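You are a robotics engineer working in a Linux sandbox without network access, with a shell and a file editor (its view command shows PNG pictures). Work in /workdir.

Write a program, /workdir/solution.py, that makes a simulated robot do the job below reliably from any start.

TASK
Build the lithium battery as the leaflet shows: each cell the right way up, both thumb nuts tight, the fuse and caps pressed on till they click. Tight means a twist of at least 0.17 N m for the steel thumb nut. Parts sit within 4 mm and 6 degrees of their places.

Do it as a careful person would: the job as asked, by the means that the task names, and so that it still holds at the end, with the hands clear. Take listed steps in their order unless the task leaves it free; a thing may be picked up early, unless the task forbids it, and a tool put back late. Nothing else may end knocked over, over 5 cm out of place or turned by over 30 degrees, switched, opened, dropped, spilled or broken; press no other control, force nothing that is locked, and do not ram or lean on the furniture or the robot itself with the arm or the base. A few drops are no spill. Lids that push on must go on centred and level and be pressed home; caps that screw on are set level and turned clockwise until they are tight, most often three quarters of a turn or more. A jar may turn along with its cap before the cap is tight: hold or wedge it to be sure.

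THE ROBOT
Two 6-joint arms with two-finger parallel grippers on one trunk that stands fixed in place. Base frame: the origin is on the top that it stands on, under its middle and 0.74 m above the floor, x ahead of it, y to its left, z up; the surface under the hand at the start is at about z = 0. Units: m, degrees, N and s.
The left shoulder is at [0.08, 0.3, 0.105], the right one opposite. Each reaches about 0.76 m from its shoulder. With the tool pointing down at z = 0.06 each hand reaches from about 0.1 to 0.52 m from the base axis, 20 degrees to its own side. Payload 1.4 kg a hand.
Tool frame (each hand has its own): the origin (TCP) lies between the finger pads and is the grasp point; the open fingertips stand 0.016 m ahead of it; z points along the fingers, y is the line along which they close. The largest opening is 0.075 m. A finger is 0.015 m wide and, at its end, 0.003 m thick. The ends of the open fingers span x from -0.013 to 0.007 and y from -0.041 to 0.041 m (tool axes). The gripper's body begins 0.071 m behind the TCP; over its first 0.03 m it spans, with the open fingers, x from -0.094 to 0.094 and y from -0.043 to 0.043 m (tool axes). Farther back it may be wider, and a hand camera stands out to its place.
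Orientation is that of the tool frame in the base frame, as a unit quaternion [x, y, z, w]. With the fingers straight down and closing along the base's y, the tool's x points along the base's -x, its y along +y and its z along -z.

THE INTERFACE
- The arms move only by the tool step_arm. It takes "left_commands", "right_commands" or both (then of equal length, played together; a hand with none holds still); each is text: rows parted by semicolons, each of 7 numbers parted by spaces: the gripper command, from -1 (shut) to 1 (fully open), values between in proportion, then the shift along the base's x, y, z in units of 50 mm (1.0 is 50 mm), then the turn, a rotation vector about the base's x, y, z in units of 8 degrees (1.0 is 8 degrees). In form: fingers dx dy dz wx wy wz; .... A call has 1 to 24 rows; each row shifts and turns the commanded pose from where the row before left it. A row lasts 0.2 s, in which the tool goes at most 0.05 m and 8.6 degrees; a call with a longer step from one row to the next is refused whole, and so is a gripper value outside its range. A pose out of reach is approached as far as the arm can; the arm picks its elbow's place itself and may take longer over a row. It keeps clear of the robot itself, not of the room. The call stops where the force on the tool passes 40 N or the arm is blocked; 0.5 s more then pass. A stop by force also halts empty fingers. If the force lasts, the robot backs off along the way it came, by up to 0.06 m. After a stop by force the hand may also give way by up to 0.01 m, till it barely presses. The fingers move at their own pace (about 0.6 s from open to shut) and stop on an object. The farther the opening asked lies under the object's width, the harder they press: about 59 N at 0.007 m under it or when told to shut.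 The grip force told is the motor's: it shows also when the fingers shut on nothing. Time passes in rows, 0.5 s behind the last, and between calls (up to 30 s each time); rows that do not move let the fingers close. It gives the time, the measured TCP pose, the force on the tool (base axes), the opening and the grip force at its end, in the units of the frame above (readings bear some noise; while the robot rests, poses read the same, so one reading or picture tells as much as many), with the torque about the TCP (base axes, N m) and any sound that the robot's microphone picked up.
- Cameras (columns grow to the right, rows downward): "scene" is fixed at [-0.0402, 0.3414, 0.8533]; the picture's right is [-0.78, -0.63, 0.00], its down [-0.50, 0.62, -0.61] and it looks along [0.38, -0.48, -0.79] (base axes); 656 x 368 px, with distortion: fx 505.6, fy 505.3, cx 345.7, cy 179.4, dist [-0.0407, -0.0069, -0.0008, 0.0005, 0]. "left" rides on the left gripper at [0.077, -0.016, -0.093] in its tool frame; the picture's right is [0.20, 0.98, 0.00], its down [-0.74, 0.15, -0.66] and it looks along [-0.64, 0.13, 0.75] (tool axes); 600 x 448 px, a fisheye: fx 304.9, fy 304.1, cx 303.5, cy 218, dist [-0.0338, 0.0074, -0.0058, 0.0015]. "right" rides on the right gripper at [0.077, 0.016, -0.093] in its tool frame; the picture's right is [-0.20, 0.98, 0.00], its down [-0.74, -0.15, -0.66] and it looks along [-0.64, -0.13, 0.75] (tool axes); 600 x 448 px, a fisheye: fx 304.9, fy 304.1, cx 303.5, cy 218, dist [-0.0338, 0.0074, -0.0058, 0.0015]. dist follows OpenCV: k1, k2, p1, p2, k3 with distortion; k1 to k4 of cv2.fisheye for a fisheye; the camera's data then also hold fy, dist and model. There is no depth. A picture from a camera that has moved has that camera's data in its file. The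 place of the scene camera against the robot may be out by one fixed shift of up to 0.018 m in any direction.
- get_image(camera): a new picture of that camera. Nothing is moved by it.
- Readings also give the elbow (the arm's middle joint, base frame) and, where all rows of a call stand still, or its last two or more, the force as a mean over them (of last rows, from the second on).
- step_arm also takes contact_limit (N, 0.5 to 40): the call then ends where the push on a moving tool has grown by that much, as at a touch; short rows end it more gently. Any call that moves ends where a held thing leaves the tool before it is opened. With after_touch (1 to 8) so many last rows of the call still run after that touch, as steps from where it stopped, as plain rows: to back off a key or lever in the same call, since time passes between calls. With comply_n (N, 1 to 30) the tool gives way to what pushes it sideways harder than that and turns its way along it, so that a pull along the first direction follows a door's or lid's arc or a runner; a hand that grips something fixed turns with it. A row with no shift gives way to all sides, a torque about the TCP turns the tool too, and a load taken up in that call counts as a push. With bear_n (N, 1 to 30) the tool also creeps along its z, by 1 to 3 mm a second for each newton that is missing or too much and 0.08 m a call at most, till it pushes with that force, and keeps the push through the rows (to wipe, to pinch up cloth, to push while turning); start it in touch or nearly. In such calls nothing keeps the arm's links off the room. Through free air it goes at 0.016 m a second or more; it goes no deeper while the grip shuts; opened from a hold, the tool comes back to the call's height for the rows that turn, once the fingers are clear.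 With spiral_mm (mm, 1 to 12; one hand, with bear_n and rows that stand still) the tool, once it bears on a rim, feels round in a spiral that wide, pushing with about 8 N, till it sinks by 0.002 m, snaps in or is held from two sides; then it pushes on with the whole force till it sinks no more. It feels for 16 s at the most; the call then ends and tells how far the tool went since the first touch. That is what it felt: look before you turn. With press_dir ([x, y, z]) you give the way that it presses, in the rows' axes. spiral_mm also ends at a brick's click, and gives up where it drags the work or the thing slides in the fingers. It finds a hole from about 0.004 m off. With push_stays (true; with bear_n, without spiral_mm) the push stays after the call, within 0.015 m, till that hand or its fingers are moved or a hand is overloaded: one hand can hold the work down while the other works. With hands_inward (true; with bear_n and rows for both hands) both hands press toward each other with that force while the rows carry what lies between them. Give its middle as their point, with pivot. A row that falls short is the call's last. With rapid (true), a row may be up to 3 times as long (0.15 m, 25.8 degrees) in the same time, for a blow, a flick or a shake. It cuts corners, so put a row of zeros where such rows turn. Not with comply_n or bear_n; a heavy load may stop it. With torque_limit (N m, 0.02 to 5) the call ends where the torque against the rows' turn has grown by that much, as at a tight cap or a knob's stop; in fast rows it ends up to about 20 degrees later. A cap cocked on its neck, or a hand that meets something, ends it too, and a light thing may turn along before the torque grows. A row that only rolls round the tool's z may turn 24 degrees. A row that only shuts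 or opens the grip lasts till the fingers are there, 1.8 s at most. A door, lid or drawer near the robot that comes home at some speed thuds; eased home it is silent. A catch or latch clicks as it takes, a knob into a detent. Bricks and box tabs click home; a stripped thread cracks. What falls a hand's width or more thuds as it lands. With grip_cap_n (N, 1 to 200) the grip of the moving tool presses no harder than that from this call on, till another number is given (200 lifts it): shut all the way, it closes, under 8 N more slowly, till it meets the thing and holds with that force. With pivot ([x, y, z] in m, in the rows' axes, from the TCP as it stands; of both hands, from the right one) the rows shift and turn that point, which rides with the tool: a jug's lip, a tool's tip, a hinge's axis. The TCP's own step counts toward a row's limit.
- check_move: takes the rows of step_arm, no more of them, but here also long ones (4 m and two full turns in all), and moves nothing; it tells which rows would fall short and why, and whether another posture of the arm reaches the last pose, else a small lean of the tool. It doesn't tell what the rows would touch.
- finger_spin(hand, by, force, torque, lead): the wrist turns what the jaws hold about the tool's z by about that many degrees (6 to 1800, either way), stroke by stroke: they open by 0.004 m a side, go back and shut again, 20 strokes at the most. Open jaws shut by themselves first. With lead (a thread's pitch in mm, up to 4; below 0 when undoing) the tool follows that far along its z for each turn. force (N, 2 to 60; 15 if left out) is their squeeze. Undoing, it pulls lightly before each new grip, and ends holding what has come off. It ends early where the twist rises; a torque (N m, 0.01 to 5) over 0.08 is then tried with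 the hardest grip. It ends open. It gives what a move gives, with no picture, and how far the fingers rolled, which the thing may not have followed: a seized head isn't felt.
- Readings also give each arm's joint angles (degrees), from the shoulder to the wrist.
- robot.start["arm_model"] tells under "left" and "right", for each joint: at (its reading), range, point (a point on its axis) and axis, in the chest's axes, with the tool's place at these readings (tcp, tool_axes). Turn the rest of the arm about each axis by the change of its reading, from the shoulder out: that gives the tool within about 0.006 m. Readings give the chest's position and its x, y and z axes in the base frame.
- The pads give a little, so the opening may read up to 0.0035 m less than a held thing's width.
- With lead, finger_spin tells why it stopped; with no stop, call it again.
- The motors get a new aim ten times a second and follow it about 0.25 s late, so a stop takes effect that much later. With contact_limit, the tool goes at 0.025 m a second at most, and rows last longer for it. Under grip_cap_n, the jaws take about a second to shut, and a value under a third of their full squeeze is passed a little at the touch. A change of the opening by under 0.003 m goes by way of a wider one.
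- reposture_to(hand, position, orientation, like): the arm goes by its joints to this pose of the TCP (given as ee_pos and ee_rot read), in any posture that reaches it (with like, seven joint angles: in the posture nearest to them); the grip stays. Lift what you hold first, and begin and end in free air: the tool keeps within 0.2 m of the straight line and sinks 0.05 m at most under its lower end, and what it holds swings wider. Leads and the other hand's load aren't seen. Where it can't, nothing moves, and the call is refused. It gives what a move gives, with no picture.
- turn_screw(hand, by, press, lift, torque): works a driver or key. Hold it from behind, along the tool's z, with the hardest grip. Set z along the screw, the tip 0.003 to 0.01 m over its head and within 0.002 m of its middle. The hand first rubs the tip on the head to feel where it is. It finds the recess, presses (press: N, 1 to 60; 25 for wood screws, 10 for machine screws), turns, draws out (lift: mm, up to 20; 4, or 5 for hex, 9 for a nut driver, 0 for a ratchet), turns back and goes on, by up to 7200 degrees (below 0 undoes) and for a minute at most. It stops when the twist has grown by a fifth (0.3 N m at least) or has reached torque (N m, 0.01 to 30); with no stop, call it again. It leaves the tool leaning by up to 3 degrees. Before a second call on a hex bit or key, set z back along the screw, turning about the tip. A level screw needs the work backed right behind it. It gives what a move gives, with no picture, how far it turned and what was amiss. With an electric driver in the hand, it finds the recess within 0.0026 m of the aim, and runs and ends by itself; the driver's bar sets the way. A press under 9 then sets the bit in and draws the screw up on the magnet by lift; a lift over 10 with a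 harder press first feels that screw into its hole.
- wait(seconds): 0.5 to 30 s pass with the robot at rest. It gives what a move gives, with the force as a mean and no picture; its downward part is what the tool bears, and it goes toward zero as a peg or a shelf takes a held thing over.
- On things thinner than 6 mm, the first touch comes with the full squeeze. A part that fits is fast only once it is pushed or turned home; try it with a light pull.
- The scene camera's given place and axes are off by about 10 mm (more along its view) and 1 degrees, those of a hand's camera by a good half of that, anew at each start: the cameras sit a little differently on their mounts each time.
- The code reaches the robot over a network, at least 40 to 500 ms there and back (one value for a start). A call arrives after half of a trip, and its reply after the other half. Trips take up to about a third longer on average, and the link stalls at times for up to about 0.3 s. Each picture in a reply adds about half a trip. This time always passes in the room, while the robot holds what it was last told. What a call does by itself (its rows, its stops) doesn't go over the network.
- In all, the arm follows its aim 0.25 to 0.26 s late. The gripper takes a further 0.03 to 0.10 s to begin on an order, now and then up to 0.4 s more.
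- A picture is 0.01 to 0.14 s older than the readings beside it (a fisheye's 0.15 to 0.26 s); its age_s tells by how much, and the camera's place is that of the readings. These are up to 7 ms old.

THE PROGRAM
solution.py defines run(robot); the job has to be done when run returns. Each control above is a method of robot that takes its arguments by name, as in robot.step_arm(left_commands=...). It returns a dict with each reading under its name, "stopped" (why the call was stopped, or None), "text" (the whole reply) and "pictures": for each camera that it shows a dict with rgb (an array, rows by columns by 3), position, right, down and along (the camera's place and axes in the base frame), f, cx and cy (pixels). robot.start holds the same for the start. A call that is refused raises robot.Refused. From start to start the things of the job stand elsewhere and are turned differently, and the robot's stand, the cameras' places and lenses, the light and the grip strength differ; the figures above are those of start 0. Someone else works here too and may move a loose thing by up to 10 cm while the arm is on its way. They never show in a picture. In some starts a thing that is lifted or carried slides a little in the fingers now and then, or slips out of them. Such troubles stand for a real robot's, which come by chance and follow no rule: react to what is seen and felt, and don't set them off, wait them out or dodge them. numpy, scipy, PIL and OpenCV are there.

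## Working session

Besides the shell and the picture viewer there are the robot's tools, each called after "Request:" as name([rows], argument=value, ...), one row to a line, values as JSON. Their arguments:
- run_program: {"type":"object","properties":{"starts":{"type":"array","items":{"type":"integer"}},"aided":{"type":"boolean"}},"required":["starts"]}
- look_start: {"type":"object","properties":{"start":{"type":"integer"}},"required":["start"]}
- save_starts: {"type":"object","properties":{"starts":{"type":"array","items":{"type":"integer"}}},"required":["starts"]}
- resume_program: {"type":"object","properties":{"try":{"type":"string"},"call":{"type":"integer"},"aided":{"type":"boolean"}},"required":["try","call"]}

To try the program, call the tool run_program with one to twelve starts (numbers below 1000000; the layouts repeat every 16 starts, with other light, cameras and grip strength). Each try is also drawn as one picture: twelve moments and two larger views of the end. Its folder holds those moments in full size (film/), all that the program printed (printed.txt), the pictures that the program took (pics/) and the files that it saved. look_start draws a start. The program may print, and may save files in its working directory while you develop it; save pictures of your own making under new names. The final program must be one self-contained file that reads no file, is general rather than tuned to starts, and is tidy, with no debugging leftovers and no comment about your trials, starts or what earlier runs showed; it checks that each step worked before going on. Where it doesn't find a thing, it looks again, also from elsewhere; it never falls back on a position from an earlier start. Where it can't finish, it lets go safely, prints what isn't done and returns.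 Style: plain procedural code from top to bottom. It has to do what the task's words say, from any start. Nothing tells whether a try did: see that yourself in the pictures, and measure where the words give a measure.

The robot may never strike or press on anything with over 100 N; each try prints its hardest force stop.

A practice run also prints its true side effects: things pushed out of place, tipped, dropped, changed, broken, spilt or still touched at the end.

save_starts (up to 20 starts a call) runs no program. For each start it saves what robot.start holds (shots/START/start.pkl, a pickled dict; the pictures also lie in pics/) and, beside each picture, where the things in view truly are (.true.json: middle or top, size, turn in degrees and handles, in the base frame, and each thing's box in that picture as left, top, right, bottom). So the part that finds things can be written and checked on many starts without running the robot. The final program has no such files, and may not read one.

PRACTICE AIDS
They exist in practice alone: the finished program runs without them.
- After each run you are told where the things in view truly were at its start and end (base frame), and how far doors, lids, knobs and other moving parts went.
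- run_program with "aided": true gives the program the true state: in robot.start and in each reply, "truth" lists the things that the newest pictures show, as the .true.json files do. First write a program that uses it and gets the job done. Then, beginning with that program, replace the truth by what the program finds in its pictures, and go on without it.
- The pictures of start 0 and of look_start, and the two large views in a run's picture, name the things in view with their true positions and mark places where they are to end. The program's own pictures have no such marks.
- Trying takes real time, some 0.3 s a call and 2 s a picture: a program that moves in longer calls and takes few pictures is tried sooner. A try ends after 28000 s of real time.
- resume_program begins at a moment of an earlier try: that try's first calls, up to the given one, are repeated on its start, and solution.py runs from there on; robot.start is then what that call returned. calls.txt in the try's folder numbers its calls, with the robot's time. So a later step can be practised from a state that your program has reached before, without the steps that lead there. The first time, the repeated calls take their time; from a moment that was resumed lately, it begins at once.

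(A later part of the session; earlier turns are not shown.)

```bash
cd /workdir; cat src/5_find.py src/6_motion.py
```

```text
# ---------------------------------------------------------------- the parts on the bench

# Every part that has been found: its kind, its pose, and the seat it has been put into, if any.
PARTS = []
NEEDED = {'holder': 1, 'cover': 1, 'frame': 1, 'plus cell': 4, 'minus cell': 4, 'wide link': 1, 'red link': 1,
          'black link': 1, 'fuse': 1, 'red cap': 1, 'nut': 2, 'black cap': 1}
STANDING = np.array([8, 8, 1, 0.4 * DEG, 0.4 * DEG, 8 * DEG])
SURE, VERY_SURE = 0.25, 0.45
FLAT = np.cos(3 * DEG)


def solids_in(parts):
    return [planes for part in parts for planes in solids_of(part['kind'], part['pose'])]


def solids_but(*left_out):
    return solids_in(part for part in PARTS if not any(part is other for other in left_out))


def overlaps(kind, pose, parts):
    """Whether a part in this pose would take up the place of one of these; one that isn't level may rest on another."""
    for part in parts:
        if min(pose[2, 2], part['pose'][2, 2]) > FLAT:
            taken = gap(SHAPES[part['kind']][0], carry(inv(part['pose']) @ pose, SKINS[kind][0])).min() < -3
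        else:
            taken = distance(solids_of(part['kind'], part['pose']), middle_of(kind, pose)[None]) < min(core(kind)[3:5]) / 5
        if taken:
            return True
    return False


def judge(view, kind, pose, others, spread=STANDING, reaches=(6, 4, 2.5, 1.5)):
    """Fits a guess. Returns the pose, how sure it is (0 to 1) and how well the view shows it."""
    fitted, support, _ = fit(view, kind, pose, spread, others, reaches, at(*middle_of(kind, pose)))
    match, shown = colour_match(view, kind, fitted, others)
    return fitted, support * match * (shown > 0.35), (shown > 0.35) * shown ** 2 / norm(eye_of(view) - pose[:3, 3]) ** 2


def credit(view, kind, pose, others):
    """How sure a fitted pose is against other ways of lying, which needs it to leave no edges over."""
    match, shown = colour_match(view, kind, pose, others)
    return agreement(view, kind, pose, others) * np.sqrt(match) * (shown > 0.35)


def verdict(views, kind, pose, others):
    """Fits a guess in the views that show it best. Returns the pose and how sure it is."""
    best = sorted(views, key=lambda view: -colour_match(view, kind, pose, others)[1] / norm(eye_of(view) - pose[:3, 3]))
    poses, sures, worths = zip(*[judge(view, kind, pose, others) for view in best[:3]])
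    return poses[np.argmax(np.multiply(sures, worths))], np.dot(sures, worths) / (sum(worths) + 1e-12)


def standing_finds(views, kind, area, known):
    """Poses of standing parts of this kind other than the known ones, each with how sure it is."""
    turns = [at(), at(yaw=np.pi)][:1 + (PERIOD[kind] > np.pi)]
    return [max((verdict(views, kind, guess @ turned, solids_in(known)) for turned in turns), key=lambda found: found[1])
            for guess in guesses(views, kind, area, NEEDED[kind] + 6) if not overlaps(kind, guess, known)]


def patches(view, kind, area, others):
    """Points just over the bench at which a small patch of a part's main colour is seen that nothing known accounts for."""
    _, _, _, width, _, _, _, colour = core(kind)
    grid = level_grid(*(np.arange(low - 40, high + 40, 2.0) for low, high in area), 10)
    coloured = LIKENESS[COLOURS.index(colour)][colours_at(view, grid)] == 1
    coloured[coloured] = ~hidden(others, eye_of(view), grid[coloured], 1)
    _, labels, sizes, _ = cv2.connectedComponentsWithStats(cv2.morphologyEx(np.uint8(coloured), cv2.MORPH_OPEN, np.ones((2, 2))))
    small = np.float32((labels > 0) & (sizes[labels, 2:4].max(axis=2) < 2.5 * width))
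    merit = cv2.GaussianBlur(small, (0, 0), 0.18 * width) - cv2.GaussianBlur(small, (0, 0), 0.45 * width)
    peaks = (merit >= cv2.dilate(merit, np.ones((11, 11)))) & (merit > 0.12)
    peaks[peaks] = ~hidden(ROOM.values(), eye_of(view), grid[peaks], 4)
    return grid[peaks][np.argsort(-merit[peaks])][:3]


def askew_finds(view, kind, area, others):
    """Poses of a wide, flat part that may rest on something else."""
    starts = [guess @ at(yaw=yaw) for height in (0, 18) for guess in guesses([view], kind, area, 2, height)
              for yaw in (0, np.pi)[:1 + (PERIOD[kind] > np.pi)]]
    fits = [judge(view, kind, start, others, LOOSE * [1, 1, 1, 3, 3, 1], (20, 14, *REACHES)) for start in starts]
    return [pose for pose, sure, _ in fits if pose[2, 2] < FLAT and sure > VERY_SURE]


def fallen_finds(view, kind, area, others):
    """Poses of a part that has fallen over: for each patch of its colour, the best fit of each way of lying."""
    eye, found = eye_of(view), []
    shifts = [at(*np.multiply(shift, core(kind)[3] / 4.5)) for shift in itertools.product((-1, 0, 1), repeat=2)]
    for patch, (lean, side) in itertools.product(patches(view, kind, area, others), FALLS[kind]):
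        rest = at(5 * (lean == 180)) @ lying(kind, lean * DEG, side * DEG)
        x, y, _ = eye + (patch - eye) * (eye[2] - 1.3 * middle_of(kind, rest)[2]) / (eye[2] - patch[2])
        rough = [judge(view, kind, at(x, y, 0, yaw) @ rest, others, reaches=(10, 6)) for yaw in ALL_ROUND]
        rough.sort(key=lambda entry: -entry[1])
        fine = [judge(view, kind, shift @ entry[0], others)[0] for entry in rough[:3] for shift in shifts]
        found.append(max(fine, key=lambda pose: credit(view, kind, pose, others)))
    return found


def in_the_open(view, kind, pose, others):
    """Whether a find has bare bench about it, as a mark on the wall or the leaflet has not."""
    middle = middle_of(kind, pose)
    ring = outline(disc(*middle[:2], norm(carry(pose, HULLS[kind]) - middle, axis=1).max() + 10, 0, 0), middle[2])[:, :3]
    seen = colours_at(view, ring)[0][~hidden(others, eye_of(view), ring, 2)]
    bare = (seen == COLOURS.index('bench')).sum() >= 0.7 * (seen > 0).sum()
    return bare and distance(ROOM.values(), middle[None]) > 16 and remoteness(pose) > 105


def finds_after_fall(view, kind, area):
    """Poses of a part that may lie in any way, each with how sure it is; one that stands is given the benefit of doubt."""
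    others = solids_in(PARTS)
    poses = [pose for pose, sure in standing_finds([view], kind, area, PARTS) if sure > least_sure(kind)]
    poses += (fallen_finds if kind in FALLS else askew_finds)(view, kind, area, others)
    found = [(pose, credit(view, kind, pose, others) + 0.05 * (pose[2, 2] > FLAT)) for pose in poses
             if kind not in SMALL or in_the_open(view, kind, pose, others)]
    return [(pose, sure) for pose, sure in found if sure > 0.35]


def least_sure(kind):
    return VERY_SURE if kind in LANDMARKS else SURE


def missing(kind):
    return NEEDED[kind] - sum(part['kind'] == kind for part in PARTS)


def loose():
    return [part for part in PARTS if part['seat'] is None]


def seated():
    return [part for part in PARTS if part['seat'] is not None]


def is_known(part):
    return any(other is part for other in PARTS)


def forget(part):
    PARTS[:] = [other for other in PARTS if other is not part]


def adopt(finds):
    """Adds to PARTS the surest of these finds, listed by kind, as far as such parts are missing. Returns the new parts."""
    known = len(PARTS)
    for _, kind, pose in sorted(((sure, kind, pose) for kind in finds for pose, sure in finds[kind]), key=lambda entry: -entry[0]):
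        if missing(kind) and not overlaps(kind, pose, PARTS):
            PARTS.append({'kind': kind, 'pose': pose, 'seat': None, 'moves': 0})
    return PARTS[known:]


def find_parts(views, kinds, area):
    adopt({kind: [(pose, sure) for pose, sure in standing_finds(views, kind, area, PARTS) if sure > SURE] for kind in kinds})


def part_of(kind):
    return next(part for part in PARTS if part['kind'] == kind)


def marks_shown(views, pose):
    """Above zero where the holder's red plus marks are seen as this pose expects them, below where they lack."""
    marks = carry(pose, [[[x + dx, -47.5, 13 + dz] for dx in (-3, 0, 3) for dz in (-3, 0, 3)] for x in COLUMNS[::2]])
    votes = 0
    for view in views:
        towards = eye_of(view) - marks.mean(axis=(0, 1))
        facing = -towards @ pose[:3, 1] / norm(towards)
        for mark, seen in zip(marks, colours_at(view, marks)):
            if facing > 0.3 and seen.all() and not hidden(solids_but(part_of('holder')), eye_of(view), mark, 2).any():
                votes += facing * (1 if (seen == COLOURS.index('red')).sum() > 1 else -1)
    return votes


# ---------------------------------------------------------------- the room

# The wall on the right, the leaflet ahead and the wiring board on the left, as solids.
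ROOM = {}
BARE_BENCH = list(BENCH)
LEAFLET_WIDTH, LEAFLET_LEAN, BOARD_HEIGHT = 424, 0.3, 95


def first_run(covered):
    """For each row, the index at which a long covered stretch begins; NaN where there is none."""
    runs = np.lib.stride_tricks.sliding_window_view(covered, 12, axis=1).all(axis=2)
    return np.where(runs.any(axis=1), runs.argmax(axis=1), np.nan)


def map_room(views):
    """Finds where the bare bench ends around the holder. Returns the area in which parts can lie."""
    x, y = part_of('holder')['pose'][:2, 3]
    xs, ys = np.arange(200, 700, 4), y + np.arange(-560, 561, 4)
    grid = level_grid(xs, ys, 0)
    seen = np.array([colours_at(view, grid) for view in views])
    covered = (seen > 0).any(axis=0) & ~(seen == COLOURS.index('bench')).any(axis=0)
    for part in PARTS:
        covered &= gap(SHAPES[part['kind']][0], carry(inv(part['pose']), grid)) > 3
    middle, near = len(ys) // 2, xs < 480
    wall = y - 4 * np.nanpercentile(first_run(covered[near, middle::-1]), 60)
    board = y + 4 * np.nanmedian(np.append(first_run(covered[near, middle:]), 140))
    feet = 480 + 4 * first_run(covered[~near].T)
    usual = np.nanmedian(feet[np.abs(ys - y) < 150])
    on = (np.abs(feet - usual) < 20) & (ys > wall + 20) & (ys < board - 20)
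    counts = np.convolve(on, np.ones(LEAFLET_WIDTH // 4), 'same')
    ends = ys[counts == counts.max()].mean() + np.array([-0.5, 0.5]) * (LEAFLET_WIDTH + 10)
    line_of_foot = np.polyfit(ys[on], feet[on], 1)
    ROOM['leaflet'] = faces([(np.polyval(line_of_foot, end) + dx, end, z) for end in ends
                             for dx, z in ((0, 0), (200, 0), (300 * LEAFLET_LEAN, 300))])
    ROOM['wall'] = np.array([[0, 1, 0, -wall]])
    ROOM['board'] = np.array([[0, -1, 0, board], [0, 0, 1, -BOARD_HEIGHT]])
    return (60, usual + 40), (wall, board)


# ---------------------------------------------------------------- moving an arm
# Friction lets each joint trail its command by a play, to the side it last came from (its heading).
# A joint that is to turn back is therefore first commanded across its play.

PLAY = np.array([0.18, 0.45, 0.4, 0.3, 0.3, 0.28]) * DEG
AT_REST = 0.15 * DEG
SWING = np.array([0.35, 0.55, 0.5, 0.5, 0.5, 0.45]) * DEG
STIFFNESS = np.array([80, 80, 80, 10, 10, 10]) * 1000.0
TREMBLE = (1, -1, 1, -0.8, 0.6, -0.4, 0)
HEARD = []


def listen(reply):
    HEARD.extend(line for line in reply['text'].splitlines() if line.startswith('heard'))
    return reply


def note(reply):
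    """Takes in the readings of a reply and its sounds."""
    listen(reply)
    for arm, state in ARMS.items():
        given = at(*np.multiply(reply[arm + '_ee_pos'], 1000))
        given[:3, :3] = Rotation.from_quat(reply[arm + '_ee_rot']).as_matrix()
        state.update(joints=inverse(arm, given), opening=1000 * reply[arm + '_gripper_width'])
    return reply


def tool_of(arm):
    return tool_at(arm, ARMS[arm]['joints'])


def send(robot, arm, aims, touching=False, **options):
    """Commands the joints through a list of aims, with the fingers as they are told to be.

    In free air the last command is reckoned from the readings; in touch it is remembered.
    """
    state = ARMS[arm]
    poses = [forward(arm, joints) for joints in [state['aim'], *aims]]
    rows = []
    for before, after in zip(poses, poses[1:]):
        step = np.concatenate([(after - before)[:3, 3] / 50, untwist(after @ inv(before))[3:] / (8 * DEG)])
        count = int(max(norm(step[:3]) / 0.9, norm(step[3:]))) + 1
        rows += [' '.join(f'{value:.5f}' for value in [2 * state['told opening'] / OPEN - 1, *step / count])] * count
    for first in range(0, len(rows), 24):
        reply = note(robot.step_arm(**{arm + '_commands': ';'.join(rows[first:first + 24])}, **options))
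        if reply['stopped']:
            state['heading'], touching = np.zeros(6), False
            break
    state['aim'] = aims[-1] if touching else state['joints'] + PLAY * state['heading']
    return reply


def follow(robot, arm, path, **options):
    """Moves through a list of joint readings in one go."""
    state = ARMS[arm]
    last, aims = state['joints'], []
    for joints in path:
        moves = np.abs(joints - last) > AT_REST
        state['heading'] = np.where(moves, np.sign(joints - last), state['heading'])
        last = np.where(moves, joints, last)
        aims.append(joints + PLAY * state['heading'])
    return send(robot, arm, aims, **options)


def quiet_swing(arm, joints):
    """Directions in which all joints can swing together while the fingertips move least."""
    tip = forward(arm, joints) @ at(z=20)
    shifts = np.array([(forward(arm, joints + swing) @ at(z=20) - tip)[:3, 3] for swing in np.diag(SWING)])
    signs = np.array(list(itertools.product((1,), *[(1, -1)] * 5)))
    return signs[norm(signs @ shifts, axis=1).argmin()]


def nudge(robot, arm, goal, push=0, **options):
    """Makes a small move exactly: a dying tremble of all joints keeps them from sticking short of it."""
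    state = ARMS[arm]
    joints = joints_for(arm, goal)
    if state['heading'].any() or state['swing'] is None:
        state['swing'] = SWING * quiet_swing(arm, joints)
    state['heading'] = np.zeros(6)
    return send(robot, arm, [joints + push + share * state['swing'] for share in TREMBLE], **options)


def push_for(arm, point, force, torque=(0, 0, 0)):
    """How far beyond their places the soft joints are commanded to bear on a point with this force and torque."""
    joints = ARMS[arm]['joints']
    tool = tool_at(arm, joints)
    moves = [tool_at(arm, joints + 1e-4 * unit) @ inv(tool) for unit in np.eye(6)]
    return np.array([(carry(move, point) - point) @ force + untwist(move)[3:] @ torque for move in moves]) / 1e-4 / STIFFNESS


def work_down(robot, arm, start, end, point, force, radius=0.0):
    """Lowers a held part with trembling joints and a growing push, circling so that it finds an opening close by.

    Where the arm is stiff it pushes harder, so that the part can follow the push for some millimetres.
    """
    swing = SWING * quiet_swing(arm, joints_for(arm, end))
    push, aims = push_for(arm, point, [0, 0, -force]), []
    give = push @ (push * STIFFNESS) / force
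    push *= np.clip(7 / give, 1, 2.2)
    for index, tremble in enumerate([1, -1] * 10 + [0.8, -0.6, 0.4, 0]):
        size = radius * np.clip(min((index - 3) / 6, (21 - index) / 4), 0, 1)
        circle = at(*point) @ at(size * np.cos(0.9 * index), size * np.sin(0.9 * index), 0, size * np.sin(1.5 * index) / 200) @ at(*-point)
        pose = circle @ start @ twist(untwist(inv(start) @ end) * min(1, index / 6))
        aims.append(joints_for(arm, pose) + push * min(1, index / 19) ** 2 + tremble * swing)
    ARMS[arm]['heading'] = np.zeros(6)
    return send(robot, arm, aims, touching=True)


def miss(pose, goal):
    """How far a pose is from its goal in mm; height and turn count less."""
    turned = untwist(inv(goal) @ pose)[3:]
    return norm(np.concatenate([(pose - goal)[:3, 3] * [1, 1, 0.5], 0.5 * turned / DEG]))


def settle(robot, arm, goal, tolerance=0.8):
    """Nudges the tool onto a pose close by. Returns whether it got there."""
    for _ in range(6):
        if miss(tool_of(arm), goal) < tolerance:
            return True
        nudge(robot, arm, goal)
    return miss(tool_of(arm), goal) < tolerance


def straight(start, goal, step=15):
    """Poses on the straight way from one pose to another, without the first."""
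    change = untwist(inv(start) @ goal)
    count = int(max(norm(change[:3]) / step, norm(change[3:]) / (5 * DEG))) + 1
    return [start @ twist(change * (index + 1) / count) for index in range(count)]


def slide(robot, arm, goal, step=15, **options):
    return follow(robot, arm, [joints_for(arm, pose) for pose in straight(tool_of(arm), goal, step)], **options)


def set_fingers(robot, arm, opening, **options):
    ARMS[arm]['told opening'] = opening
    return send(robot, arm, [ARMS[arm]['aim']] * 3, touching=True, **options)
```

```bash
cd /workdir; cat src/7_plan.py src/8_survey.py
```

```text
# ---------------------------------------------------------------- room to move

CRUISE = 138
# Points on the mast and on the arms' feet and shoulders.
POSTS = np.vstack([outline(disc(0, 0, 55, 0, 0), z)[:, :3] for z in range(0, 400, 10)]
                  + [outline(disc(*foot(arm)[:2], 42 if z < 65 else 68, 0, 0), z)[:, :3]
                     for arm in SIDE for z in range(5, 160, 10)])
# For each arm, the space that the other one takes while it is parked.
OTHER_ARM = {'left': prism_faces(block(130, -330, 500, 210, 170, 700)), 'right': prism_faces(block(130, 350, 500, 210, 170, 700))}
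BODY_CORNERS = np.vstack([corners(prism, z) for prism in (PALM, CAMERA, WRIST_BODY) for z in prism[5:7]])


def obstacles(*left_out):
    """Points on everything that stands on the bench."""
    return np.vstack([POSTS] + [carry(part['pose'], SKINS[part['kind']][0]) for part in PARTS
                                if not any(part is other for other in left_out)])


def extremes(tool, opening, load=None):
    """The corners of the hand and of its load, which is a kind of part with its pose in the hand."""
    tips = [(x, side * (opening / 2 + thick), z) for z, *ends, thick in FINGER[:3] for x in ends for side in (-1, 1)]
    return carry(tool, np.vstack([tips, BODY_CORNERS] + ([carry(load[1], HULLS[load[0]])] if load else [])))


def distance(solids, points):
    """About how far the nearest point lies outside the solids."""
    return min((points @ planes[:, :3].T + planes[:, 3]).max(axis=1).min(initial=99) for planes in solids) if solids else 99


def clearance(arm, tool, opening, points, load=None):
    """The least distance, up to 15 mm, from the elbow, the hand and its load to these points and to the room."""
    outer = extremes(tool, opening, load)
    near = points[np.all((points > outer.min(axis=0) - 15) & (points < outer.max(axis=0) + 15), axis=1)]
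    solids = hand_solids(tool, opening) + (solids_of(load[0], tool @ load[1]) if load else [])
    swing, shoulder, *_, roll = inverse(arm, tool)
    elbow = foot(arm) + [0, np.sin(swing) * (20 + UPPER_ARM * np.sin(shoulder)) - 50, 200]
    motor = carry(tool @ at(-CRANK, 0, -HAND, -roll), [[-108, -32, 0], [-108, 32, 0]])
    return min(15, distance(solids, near), distance([*ROOM.values(), OTHER_ARM[arm]], np.vstack([outer, elbow, motor])),
               carry(tool, BODY_CORNERS)[:, 2].min())


def leaned(arm, pose):
    """The pose with the fingers leaning outward just so far that the arm reaches it; None if it can't."""
    out = pose[:2, 3] - foot(arm)[:2]
    axis = np.array([out[1], -out[0], 0]) / norm(out)
    for angle in np.arange(0, 51, 2.5) * DEG:
        tilted = pose.copy()
        tilted[:3, :3] = turn(*axis * angle)[:3, :3] @ pose[:3, :3]
        if leeway(joints_for(arm, tilted)) > 3 * DEG:
            return tilted
    return None


def column(arm, pose, opening, load=None):
    """Poses up from this one until the hand and its load are above all parts; the load swerves round the shoulder."""
    poses, swerve = [pose], np.zeros(2)
    if load:
        offsets = carry(pose @ load[1], SKINS[load[0]][0])[:, :2] - foot(arm)[:2]
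        nearest = offsets[norm(offsets, axis=1).argmin()]
        swerve = nearest * max(0, 100 / norm(nearest) - 1)
    while poses[-1] is not None and extremes(poses[-1], opening, load)[:, 2].min() < CRUISE:
        poses.append(leaned(arm, at(*swerve * min(1, (len(poses) - 1) / 2), 15 * len(poses)) @ pose))
    return None if poses[-1] is None else poses


def sweep(stops):
    """Joint readings on the way through a list of them, without the first."""
    return [joints for start, end in zip(stops, stops[1:])
            for joints in np.linspace(start, end, int(np.abs(end - start).max() / (4 * DEG)) + 2)[1:]]


def routes(arm, goal, opening, load):
    """Ways to a pose, the plainest first: straight; up, across and down; the same with the arm drawn in."""
    start = tool_of(arm)
    if miss(start, goal) < 60:
        yield [joints_for(arm, pose) for pose in straight(start, goal)]
    up, down = ([joints_for(arm, pose) for pose in column(arm, end, opening, load) or [end]] for end in (start, goal))
    for radius, height in ((None, None), (280, 230), (220, 280)):
        stops = [up[-1], down[-1]]
        if radius:
            hub = joints_for(arm, leaned(arm, at(*foot(arm)[:2], height) @ at(x=radius) @ DOWN))
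            swing = np.clip((up[-1][0] + down[-1][0]) / 2, *sorted([-15 * DEG * SIDE[arm], -60 * DEG * SIDE[arm]]))
            stops[1:1] = [np.r_[turned, hub[1:5], end[5]] for turned, end in (
                (up[-1][0], up[-1]), (swing, up[-1]), (swing, down[-1]), (down[-1][0], down[-1]))]
        yield up[1:] + up[-1:] + sweep(stops) + down[::-1]


def travel(robot, arm, goal):
    """Brings the tool to a pose in free air, clear of everything. Returns whether it got there."""
    if goal is None:
        return False
    held = ARMS[arm]['held']
    load, points = held and (held['kind'], held['in hand']), obstacles(held)
    opening = max(ARMS[arm]['opening'], ARMS[arm]['told opening'])
    here, there = (clearance(arm, end, opening, points, load) for end in (tool_of(arm), goal))
    if there < -3:
        return False
    wanted, tried = min(9, here - 1, there - 1), []
    for path in routes(arm, goal, opening, load):
        tried.append((min(clearance(arm, tool_at(arm, joints), opening, points, load) for joints in path), path))
        if tried[-1][0] >= wanted:
            break
    room, path = max(tried, key=lambda entry: entry[0])
    return room > min(0, wanted) and not follow(robot, arm, path + path[-1:])['stopped'] and miss(tool_of(arm), goal) < 20


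# ---------------------------------------------------------------- choosing a grasp
# A grip is (x, y, turns, width, height of the fingertips, top of what they hold, cost).

QUARTERS, ALL_ROUND = np.arange(4) * np.pi / 2, np.arange(24) * np.pi / 12
ALONG_Y, ALONG_X = QUARTERS[::2], QUARTERS[1::2]
GRIPS = {
    'plus cell': [(0, 0, [0], 32, 46, 70, 0), (0, 0, [0], 32, 56, 70, 0.3)],
    'frame': [(x, 0, ALONG_X, 12, 1.5, 9, 0) for x in (-36, 36)] + [(0, y, ALONG_Y, 15.8, 1.5, 9, 0.1) for y in (-40, 40)],
    'red link': [(0, -12, ALL_ROUND, 14, 12, 25, 0), (0, 0, ALONG_X, 22, -3, 5.4, 0.2)],
    'wide link': [(0, 0, ALONG_Y, 16, 6.5, 17, 0), (0, 0, ALONG_X, 28, 6.5, 17, 0.1)],
    'cover': [(0, 24, ALONG_Y, 12, 18, 31, 0), (0, 24, ALONG_X, 52, 18, 31, 0.6),
              (0, -20, ALONG_Y, 22.6, 16, 22.6, 0.5), (0, -20, ALONG_X, 27.7, 16, 22.6, 0.5)],
    'nut': [(0, 0, [0], 23.6, 4.5, 17, 0)],
    'fuse': [(0, 0, ALONG_Y, 17, 14, 27, 0), (0, 0, ALONG_X, 22, 14, 27, 0)],
    'red cap': [(0, 0, [0], 21, 4, 18, 0)],
}
GRIPS.update({'minus cell': GRIPS['plus cell'], 'black link': GRIPS['red link'], 'black cap': GRIPS['red cap']})
TILTS = np.array([0, 8, -10, 16, -20, 24, -28, 32, 40]) * DEG
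# A fallen part is held aslant, so that the hand clears the bench both before and after it is turned back.
SLANTS = np.arange(-180, 180, 5) * DEG
PICK_ROOM, RELEASE_ROOM = 13, 6
LEAST_ACCESS, GOOD = 0.415, 1.15
# What has gone wrong is avoided from then on: each entry is a kind of part, an arm and a grasp.
FAILED = []


def grasps_of(kind, fallen=False):
    """Ways to hold a part: the tool's pose in the part's frame, the width held and a cost."""
    for x, y, turns, width, tips, top, cost in GRIPS[kind]:
        half = (top - tips) / 2
        if fallen:
            holds = [(tips + half, slant, depth, 0.4 / depth) for slant in SLANTS for depth in (6, 2)]
        else:
            holds = [(tips + half * np.cos(tilt) + 7 * np.sin(abs(tilt)), tilt, half, 2 * tilt ** 2) for tilt in TILTS]
        for (height, tilt, depth, effort), yaw in itertools.product(holds, turns[::6] if fallen and len(turns) > 4 else turns):
            tool = at(x, y, height, yaw) @ turn(y=-tilt) @ DOWN @ at(z=depth - 16)
            if distance(hand_solids(tool, width + RELEASE_ROOM), SKINS[kind][0]) > 1:
                yield tool, width, cost + effort


def alike(kind, *poses):
    """The poses in which a part looks as in one of these."""
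    turns = [at(yaw=yaw) for yaw in (np.arange(0, 6.2, PERIOD[kind]) if PERIOD[kind] else ALL_ROUND)]
    return (np.reshape(poses, (-1, 1, 4, 4)) @ turns).reshape(-1, 4, 4)


def holdable(poses, grasp, width):
    """Those of a part's poses in which a hand that holds it so stays off the bench and closes about level."""
    lowest = (poses[:, 2, :3] @ extremes(grasp, width + PICK_ROOM).T).min(axis=1) + poses[:, 2, 3]
    return poses[(lowest > 0.7) & (np.abs(poses[:, 2, :3] @ grasp[:3, 1]) < 0.4)]


def access(arm, kind, pose, grasp, opening, plumb, points, solids):
    """The cost of holding a part in this pose and of the way up from there; inf where it can't be done.

    The first stretch of that way, of the length plumb, is made without leaning.
    """
    tool, load = pose @ grasp, (kind, inv(grasp))
    slack = min(leeway(joints_for(arm, at(z=height) @ tool)) for height in (-3, plumb)) / DEG
    if slack < 3:
        return np.inf
    room = clearance(arm, tool, opening, points)
    poses = column(arm, tool, opening, load) if room > 1 else None
    if poses is None:
        return np.inf
    if distance(ROOM.values(), extremes(tool, opening, load)) < 8:
        plumb = np.inf
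    for above in poses[1:]:
        room = min(room, clearance(arm, above, opening, points, load if above[2, 3] > tool[2, 3] + plumb else None))
        if room < 1:
            return np.inf
    unseen = hidden(solids, (tool @ GIVEN_MOUNT[arm])[:3, 3], carry(tool, [[0, 0, 8]]), 0)[0]
    return 2 / min(room, 8) + 2 / min(slack, 12) + 0.3 * unseen + 2 * abs(tool[2, 1])


def plan(part, goals, plumb):
    """The best way to bring a part into one of the goal poses, or None."""
    kind, others, best = part['kind'], (obstacles(part), solids_but(part)), {'cost': np.inf}
    stands, goals = alike(kind, part['pose']), alike(kind, *goals)
    grasps = sorted(grasps_of(kind, not upright(part['pose'])), key=lambda entry: entry[2])
    for (grasp, width, cost), arm in itertools.product(grasps, SIDE):
        if cost + 2 * LEAST_ACCESS > best['cost']:
            break
        starts, ends = holdable(stands, grasp, width), holdable(goals, grasp, width)
        if not len(starts) or not len(ends):
            continue
        cost += 0.6 * sum(entry[:2] == (kind, arm) and np.allclose(entry[2], grasp) for entry in FAILED)
        picks = [access(arm, kind, pose, grasp, width + PICK_ROOM, 20, *others) for pose in starts]
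        if cost + min(picks) + LEAST_ACCESS < best['cost']:
            places = [access(arm, kind, pose, grasp, width + RELEASE_ROOM, plumb, *others) for pose in ends]
            if cost + min(picks) + min(places) < best['cost']:
                best = {'cost': cost + min(picks) + min(places), 'arm': arm, 'grasp': grasp, 'width': width,
                        'start': starts[np.argmin(picks)], 'end': ends[np.argmin(places)]}
    return best if best['cost'] < np.inf else None


def free_places(part, rests, margin=32):
    """Clear places on the bench for a part that rests in these ways: between the arms, and before each of them."""
    points = obstacles(part)
    grid = level_grid(np.arange(140, 440, 20), np.arange(-440, 300, 20), 0).reshape(-1, 3)
    for ideal, rest in itertools.product(((240, 0, 0), (300, -230, 0), (300, 200, 0)), rests):
        for spot in sorted(grid, key=lambda spot: norm(spot - ideal))[:120]:
            pose = at(*spot) @ rest
            if (distance(solids_of(part['kind'], pose), points) > margin
                    and distance(ROOM.values(), carry(pose, SKINS[part['kind']][0])) > 40):
                yield pose
                break


def rests_of(part, yaw):
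    """Some ways in which a part can stand, turned about so."""
    return [at(yaw=yaw + turned * DEG) for turned in ((0, -60, 60) if PERIOD[part['kind']] else (0,))]


def plan_relay(part, rests, goals, plumb):
    """The way to a place on the bench from which a part is taken better, with the cost of the harder leg; or None."""
    best, stand = {'cost': np.inf}, part['pose']
    for pose in list(free_places(part, rests)):
        part['pose'] = pose
        second = plan(part, goals, plumb)
        part['pose'] = stand
        first = second and second['cost'] < best['cost'] and plan(part, [pose], 10)
        if first and max(second['cost'], first['cost'] - 0.6) < best['cost']:
            best = {**first, 'cost': max(second['cost'], first['cost'] - 0.6)}
        if best['cost'] < GOOD:
            break
    return best if best['cost'] < np.inf else None


def plan_rescue(part):
    """The way to turn a fallen part back so far that it tips onto its foot, or from its head onto its side.

    Where it lies wrongly for that, the way to lay it down better; else None.
    """
    kind, up = part['kind'], part['pose'][2, :3]
    lean, side = np.arccos(np.clip(up[2], -1, 1)), np.arctan2(-up[1], -up[0]) if up[2] > -0.95 else np.pi / 2
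    spots = [spot @ at(yaw=yaw) for spot in list(free_places(part, [at()], 55)) or free_places(part, [at()]) for yaw in ALL_ROUND[::2]]
    for amount in (92, 80, 70):
        goals = [spot @ lying(kind, max(0, lean - amount * DEG), side) for spot in spots]
        way = plan(part, goals, 10)
        if way:
            return way
    return plan_relay(part, [at(yaw=yaw * DEG) @ lying(kind, lean, side) for yaw in (180, 120, -120)], goals, 10)


def hemmed_in(part, pose):
    """Whether the battery, once it has grown, would hinder taking a part from this pose."""
    kind, battery = part['kind'], level(part_of('holder')['pose']) @ at(z=-15 if is_link(part) else 0)
    others = carry(battery, SKINS['battery'][0]), solids_of('battery', battery)
    return distance(solids_of(kind, pose), others[0]) < 70 and not any(
        cost + access(arm, kind, start, grasp, width + PICK_ROOM, 20, *others) < 0.9
        for grasp, width, cost in grasps_of(kind) for arm in SIDE for start in holdable(alike(kind, pose), grasp, width))


def plan_aside(part):
    """The way to a roomy place on the bench, or None."""
    for margin in (60, 32):
        places = [pose for pose in free_places(part, rests_of(part, yaw_of(part['pose'])), margin)
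                  if apart(pose, part['pose']) > 50 and not hemmed_in(part, pose)]
        way = places and plan(part, places, 10)
        if way:
            return way
    return None

# ---------------------------------------------------------------- looking round

GROUPS = (('cover', 'frame'), ('plus cell', 'minus cell'), ('wide link', 'red link', 'black link'),
          ('fuse', 'red cap', 'nut', 'black cap'))
# Where to look from: (x, y from the holder, yaw in degrees).
STATIONS = {'right': ((330, 0, 0), (340, -140, -25), (200, -160, -25), (300, 30, -60), (330, -20, 70), (340, 140, 35),
                      (210, 190, 20), (160, 40, 0)),
            'left': ((330, 330, 0), (170, 300, -10), (340, 170, -30), (220, 120, -60), (300, 40, -20))}


def look(robot, arm):
    return make_view(arm, listen(robot.get_image(camera=arm))['pictures'][arm], ARMS[arm]['opening'])


def over(arm, x, y, yaw, height=178):
    """A pose for looking down, or None where the arm can't take one."""
    pose = leaned(arm, at(x, y, height, yaw) @ DOWN)
    return pose if pose is not None and -pose[2, 2] > np.cos(38 * DEG) and norm([x, y] - foot(arm)[:2]) > 150 else None


def park(robot, arm):
    """Draws an arm back to its own side."""
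    pose = over(arm, 235, 300 * SIDE[arm] + (70 if arm == 'left' else -10), 0, 200)
    return miss(tool_of(arm), pose) < 30 or travel(robot, arm, pose)


def take_turn(robot, arm):
    """Makes room for an arm."""
    return park(robot, 'left' if arm == 'right' else 'right')


def look_from(robot, arm, pose):
    """The view from a pose, between open fingers; None if the arm doesn't get there with room to spare."""
    if pose is None or clearance(arm, pose, OPEN, obstacles()) < 8 or not take_turn(robot, arm):
        return None
    if clearance(arm, tool_of(arm), OPEN, obstacles()) < 8:
        rise(robot, arm)
    ARMS[arm]['told opening'] = OPEN
    return look(robot, arm) if travel(robot, arm, pose) else None


def survey_view(robot, arm, x, y, yaw, views):
    """Looks from one place, if the arm gets there, and adds the view."""
    view = look_from(robot, arm, over(arm, x, y, yaw))
    if view is None:
        return
    mounts = [other['fitted mount'] for other in views if other['arm'] == arm and other['fitted mount'] is not None]
    view['fitted mount'] = fit_mount(view) if len(mounts) < 3 else None
    if view['fitted mount'] is not None and not mounts:
        ARMS[arm]['mount'] = view['mount'] = view['fitted mount']
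    view['sightings'] = sight_landmarks(view, views)
    views.append(view)


def survey(robot):
    """Calibrates both arms on the big parts and finds all parts. Returns whether none is missing."""
    views = []
    for x, y, yaw in ((260, -210, 0), (300, -90, 20), (300, -310, -10), (220, 0, 30), (360, -180, 45)):
        survey_view(robot, 'right', x, y, yaw * DEG, views)
        if views and 'holder' in views[-1]['sightings']:
            break
    else:
        return False
    middle = (views[-1]['tool'] @ views[-1]['mount'] @ views[-1]['sightings']['holder'])[1, 3]
    for dx, dy, dyaw in ((0, 0, 0), (-40, 50, 20), (30, 25, -15)):
        for arm, stations in STATIONS.items():
            for x, y, yaw in stations:
                survey_view(robot, arm, x + dx, middle + y + dy, (yaw + dyaw) * DEG, views)
            calibrate(views)
        PARTS.clear()
        find_parts(views, ['holder'], BENCH)
        if PARTS:
            holder = part_of('holder')
            find_parts(views, GROUPS[0], around(holder['pose'], 400))
            BARE_BENCH[:] = map_room(views)
            for kinds in GROUPS[1:]:
                find_parts(views, kinds, BARE_BENCH)
            votes = marks_shown(views, holder['pose']) - marks_shown(views, holder['pose'] @ at(yaw=np.pi))
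            holder.update(pose=holder['pose'] @ at(yaw=0 if votes > 0 else np.pi), seat=at())
            if len(PARTS) == sum(NEEDED.values()) and abs(votes) > 1:
                return True
    return False


def begin(robot):
    PARTS.clear()
    ROOM.clear()
    for arm in SIDE:
        ARMS[arm] = {'errors': np.zeros(8), 'mount': GIVEN_MOUNT[arm], 'wood': np.array([0.25, 0.16, 0.075]),
                     'heading': np.zeros(6), 'swing': None, 'told opening': OPEN, 'held': None}
    note(robot.start)
    for state in ARMS.values():
        state['aim'] = state['joints']
```

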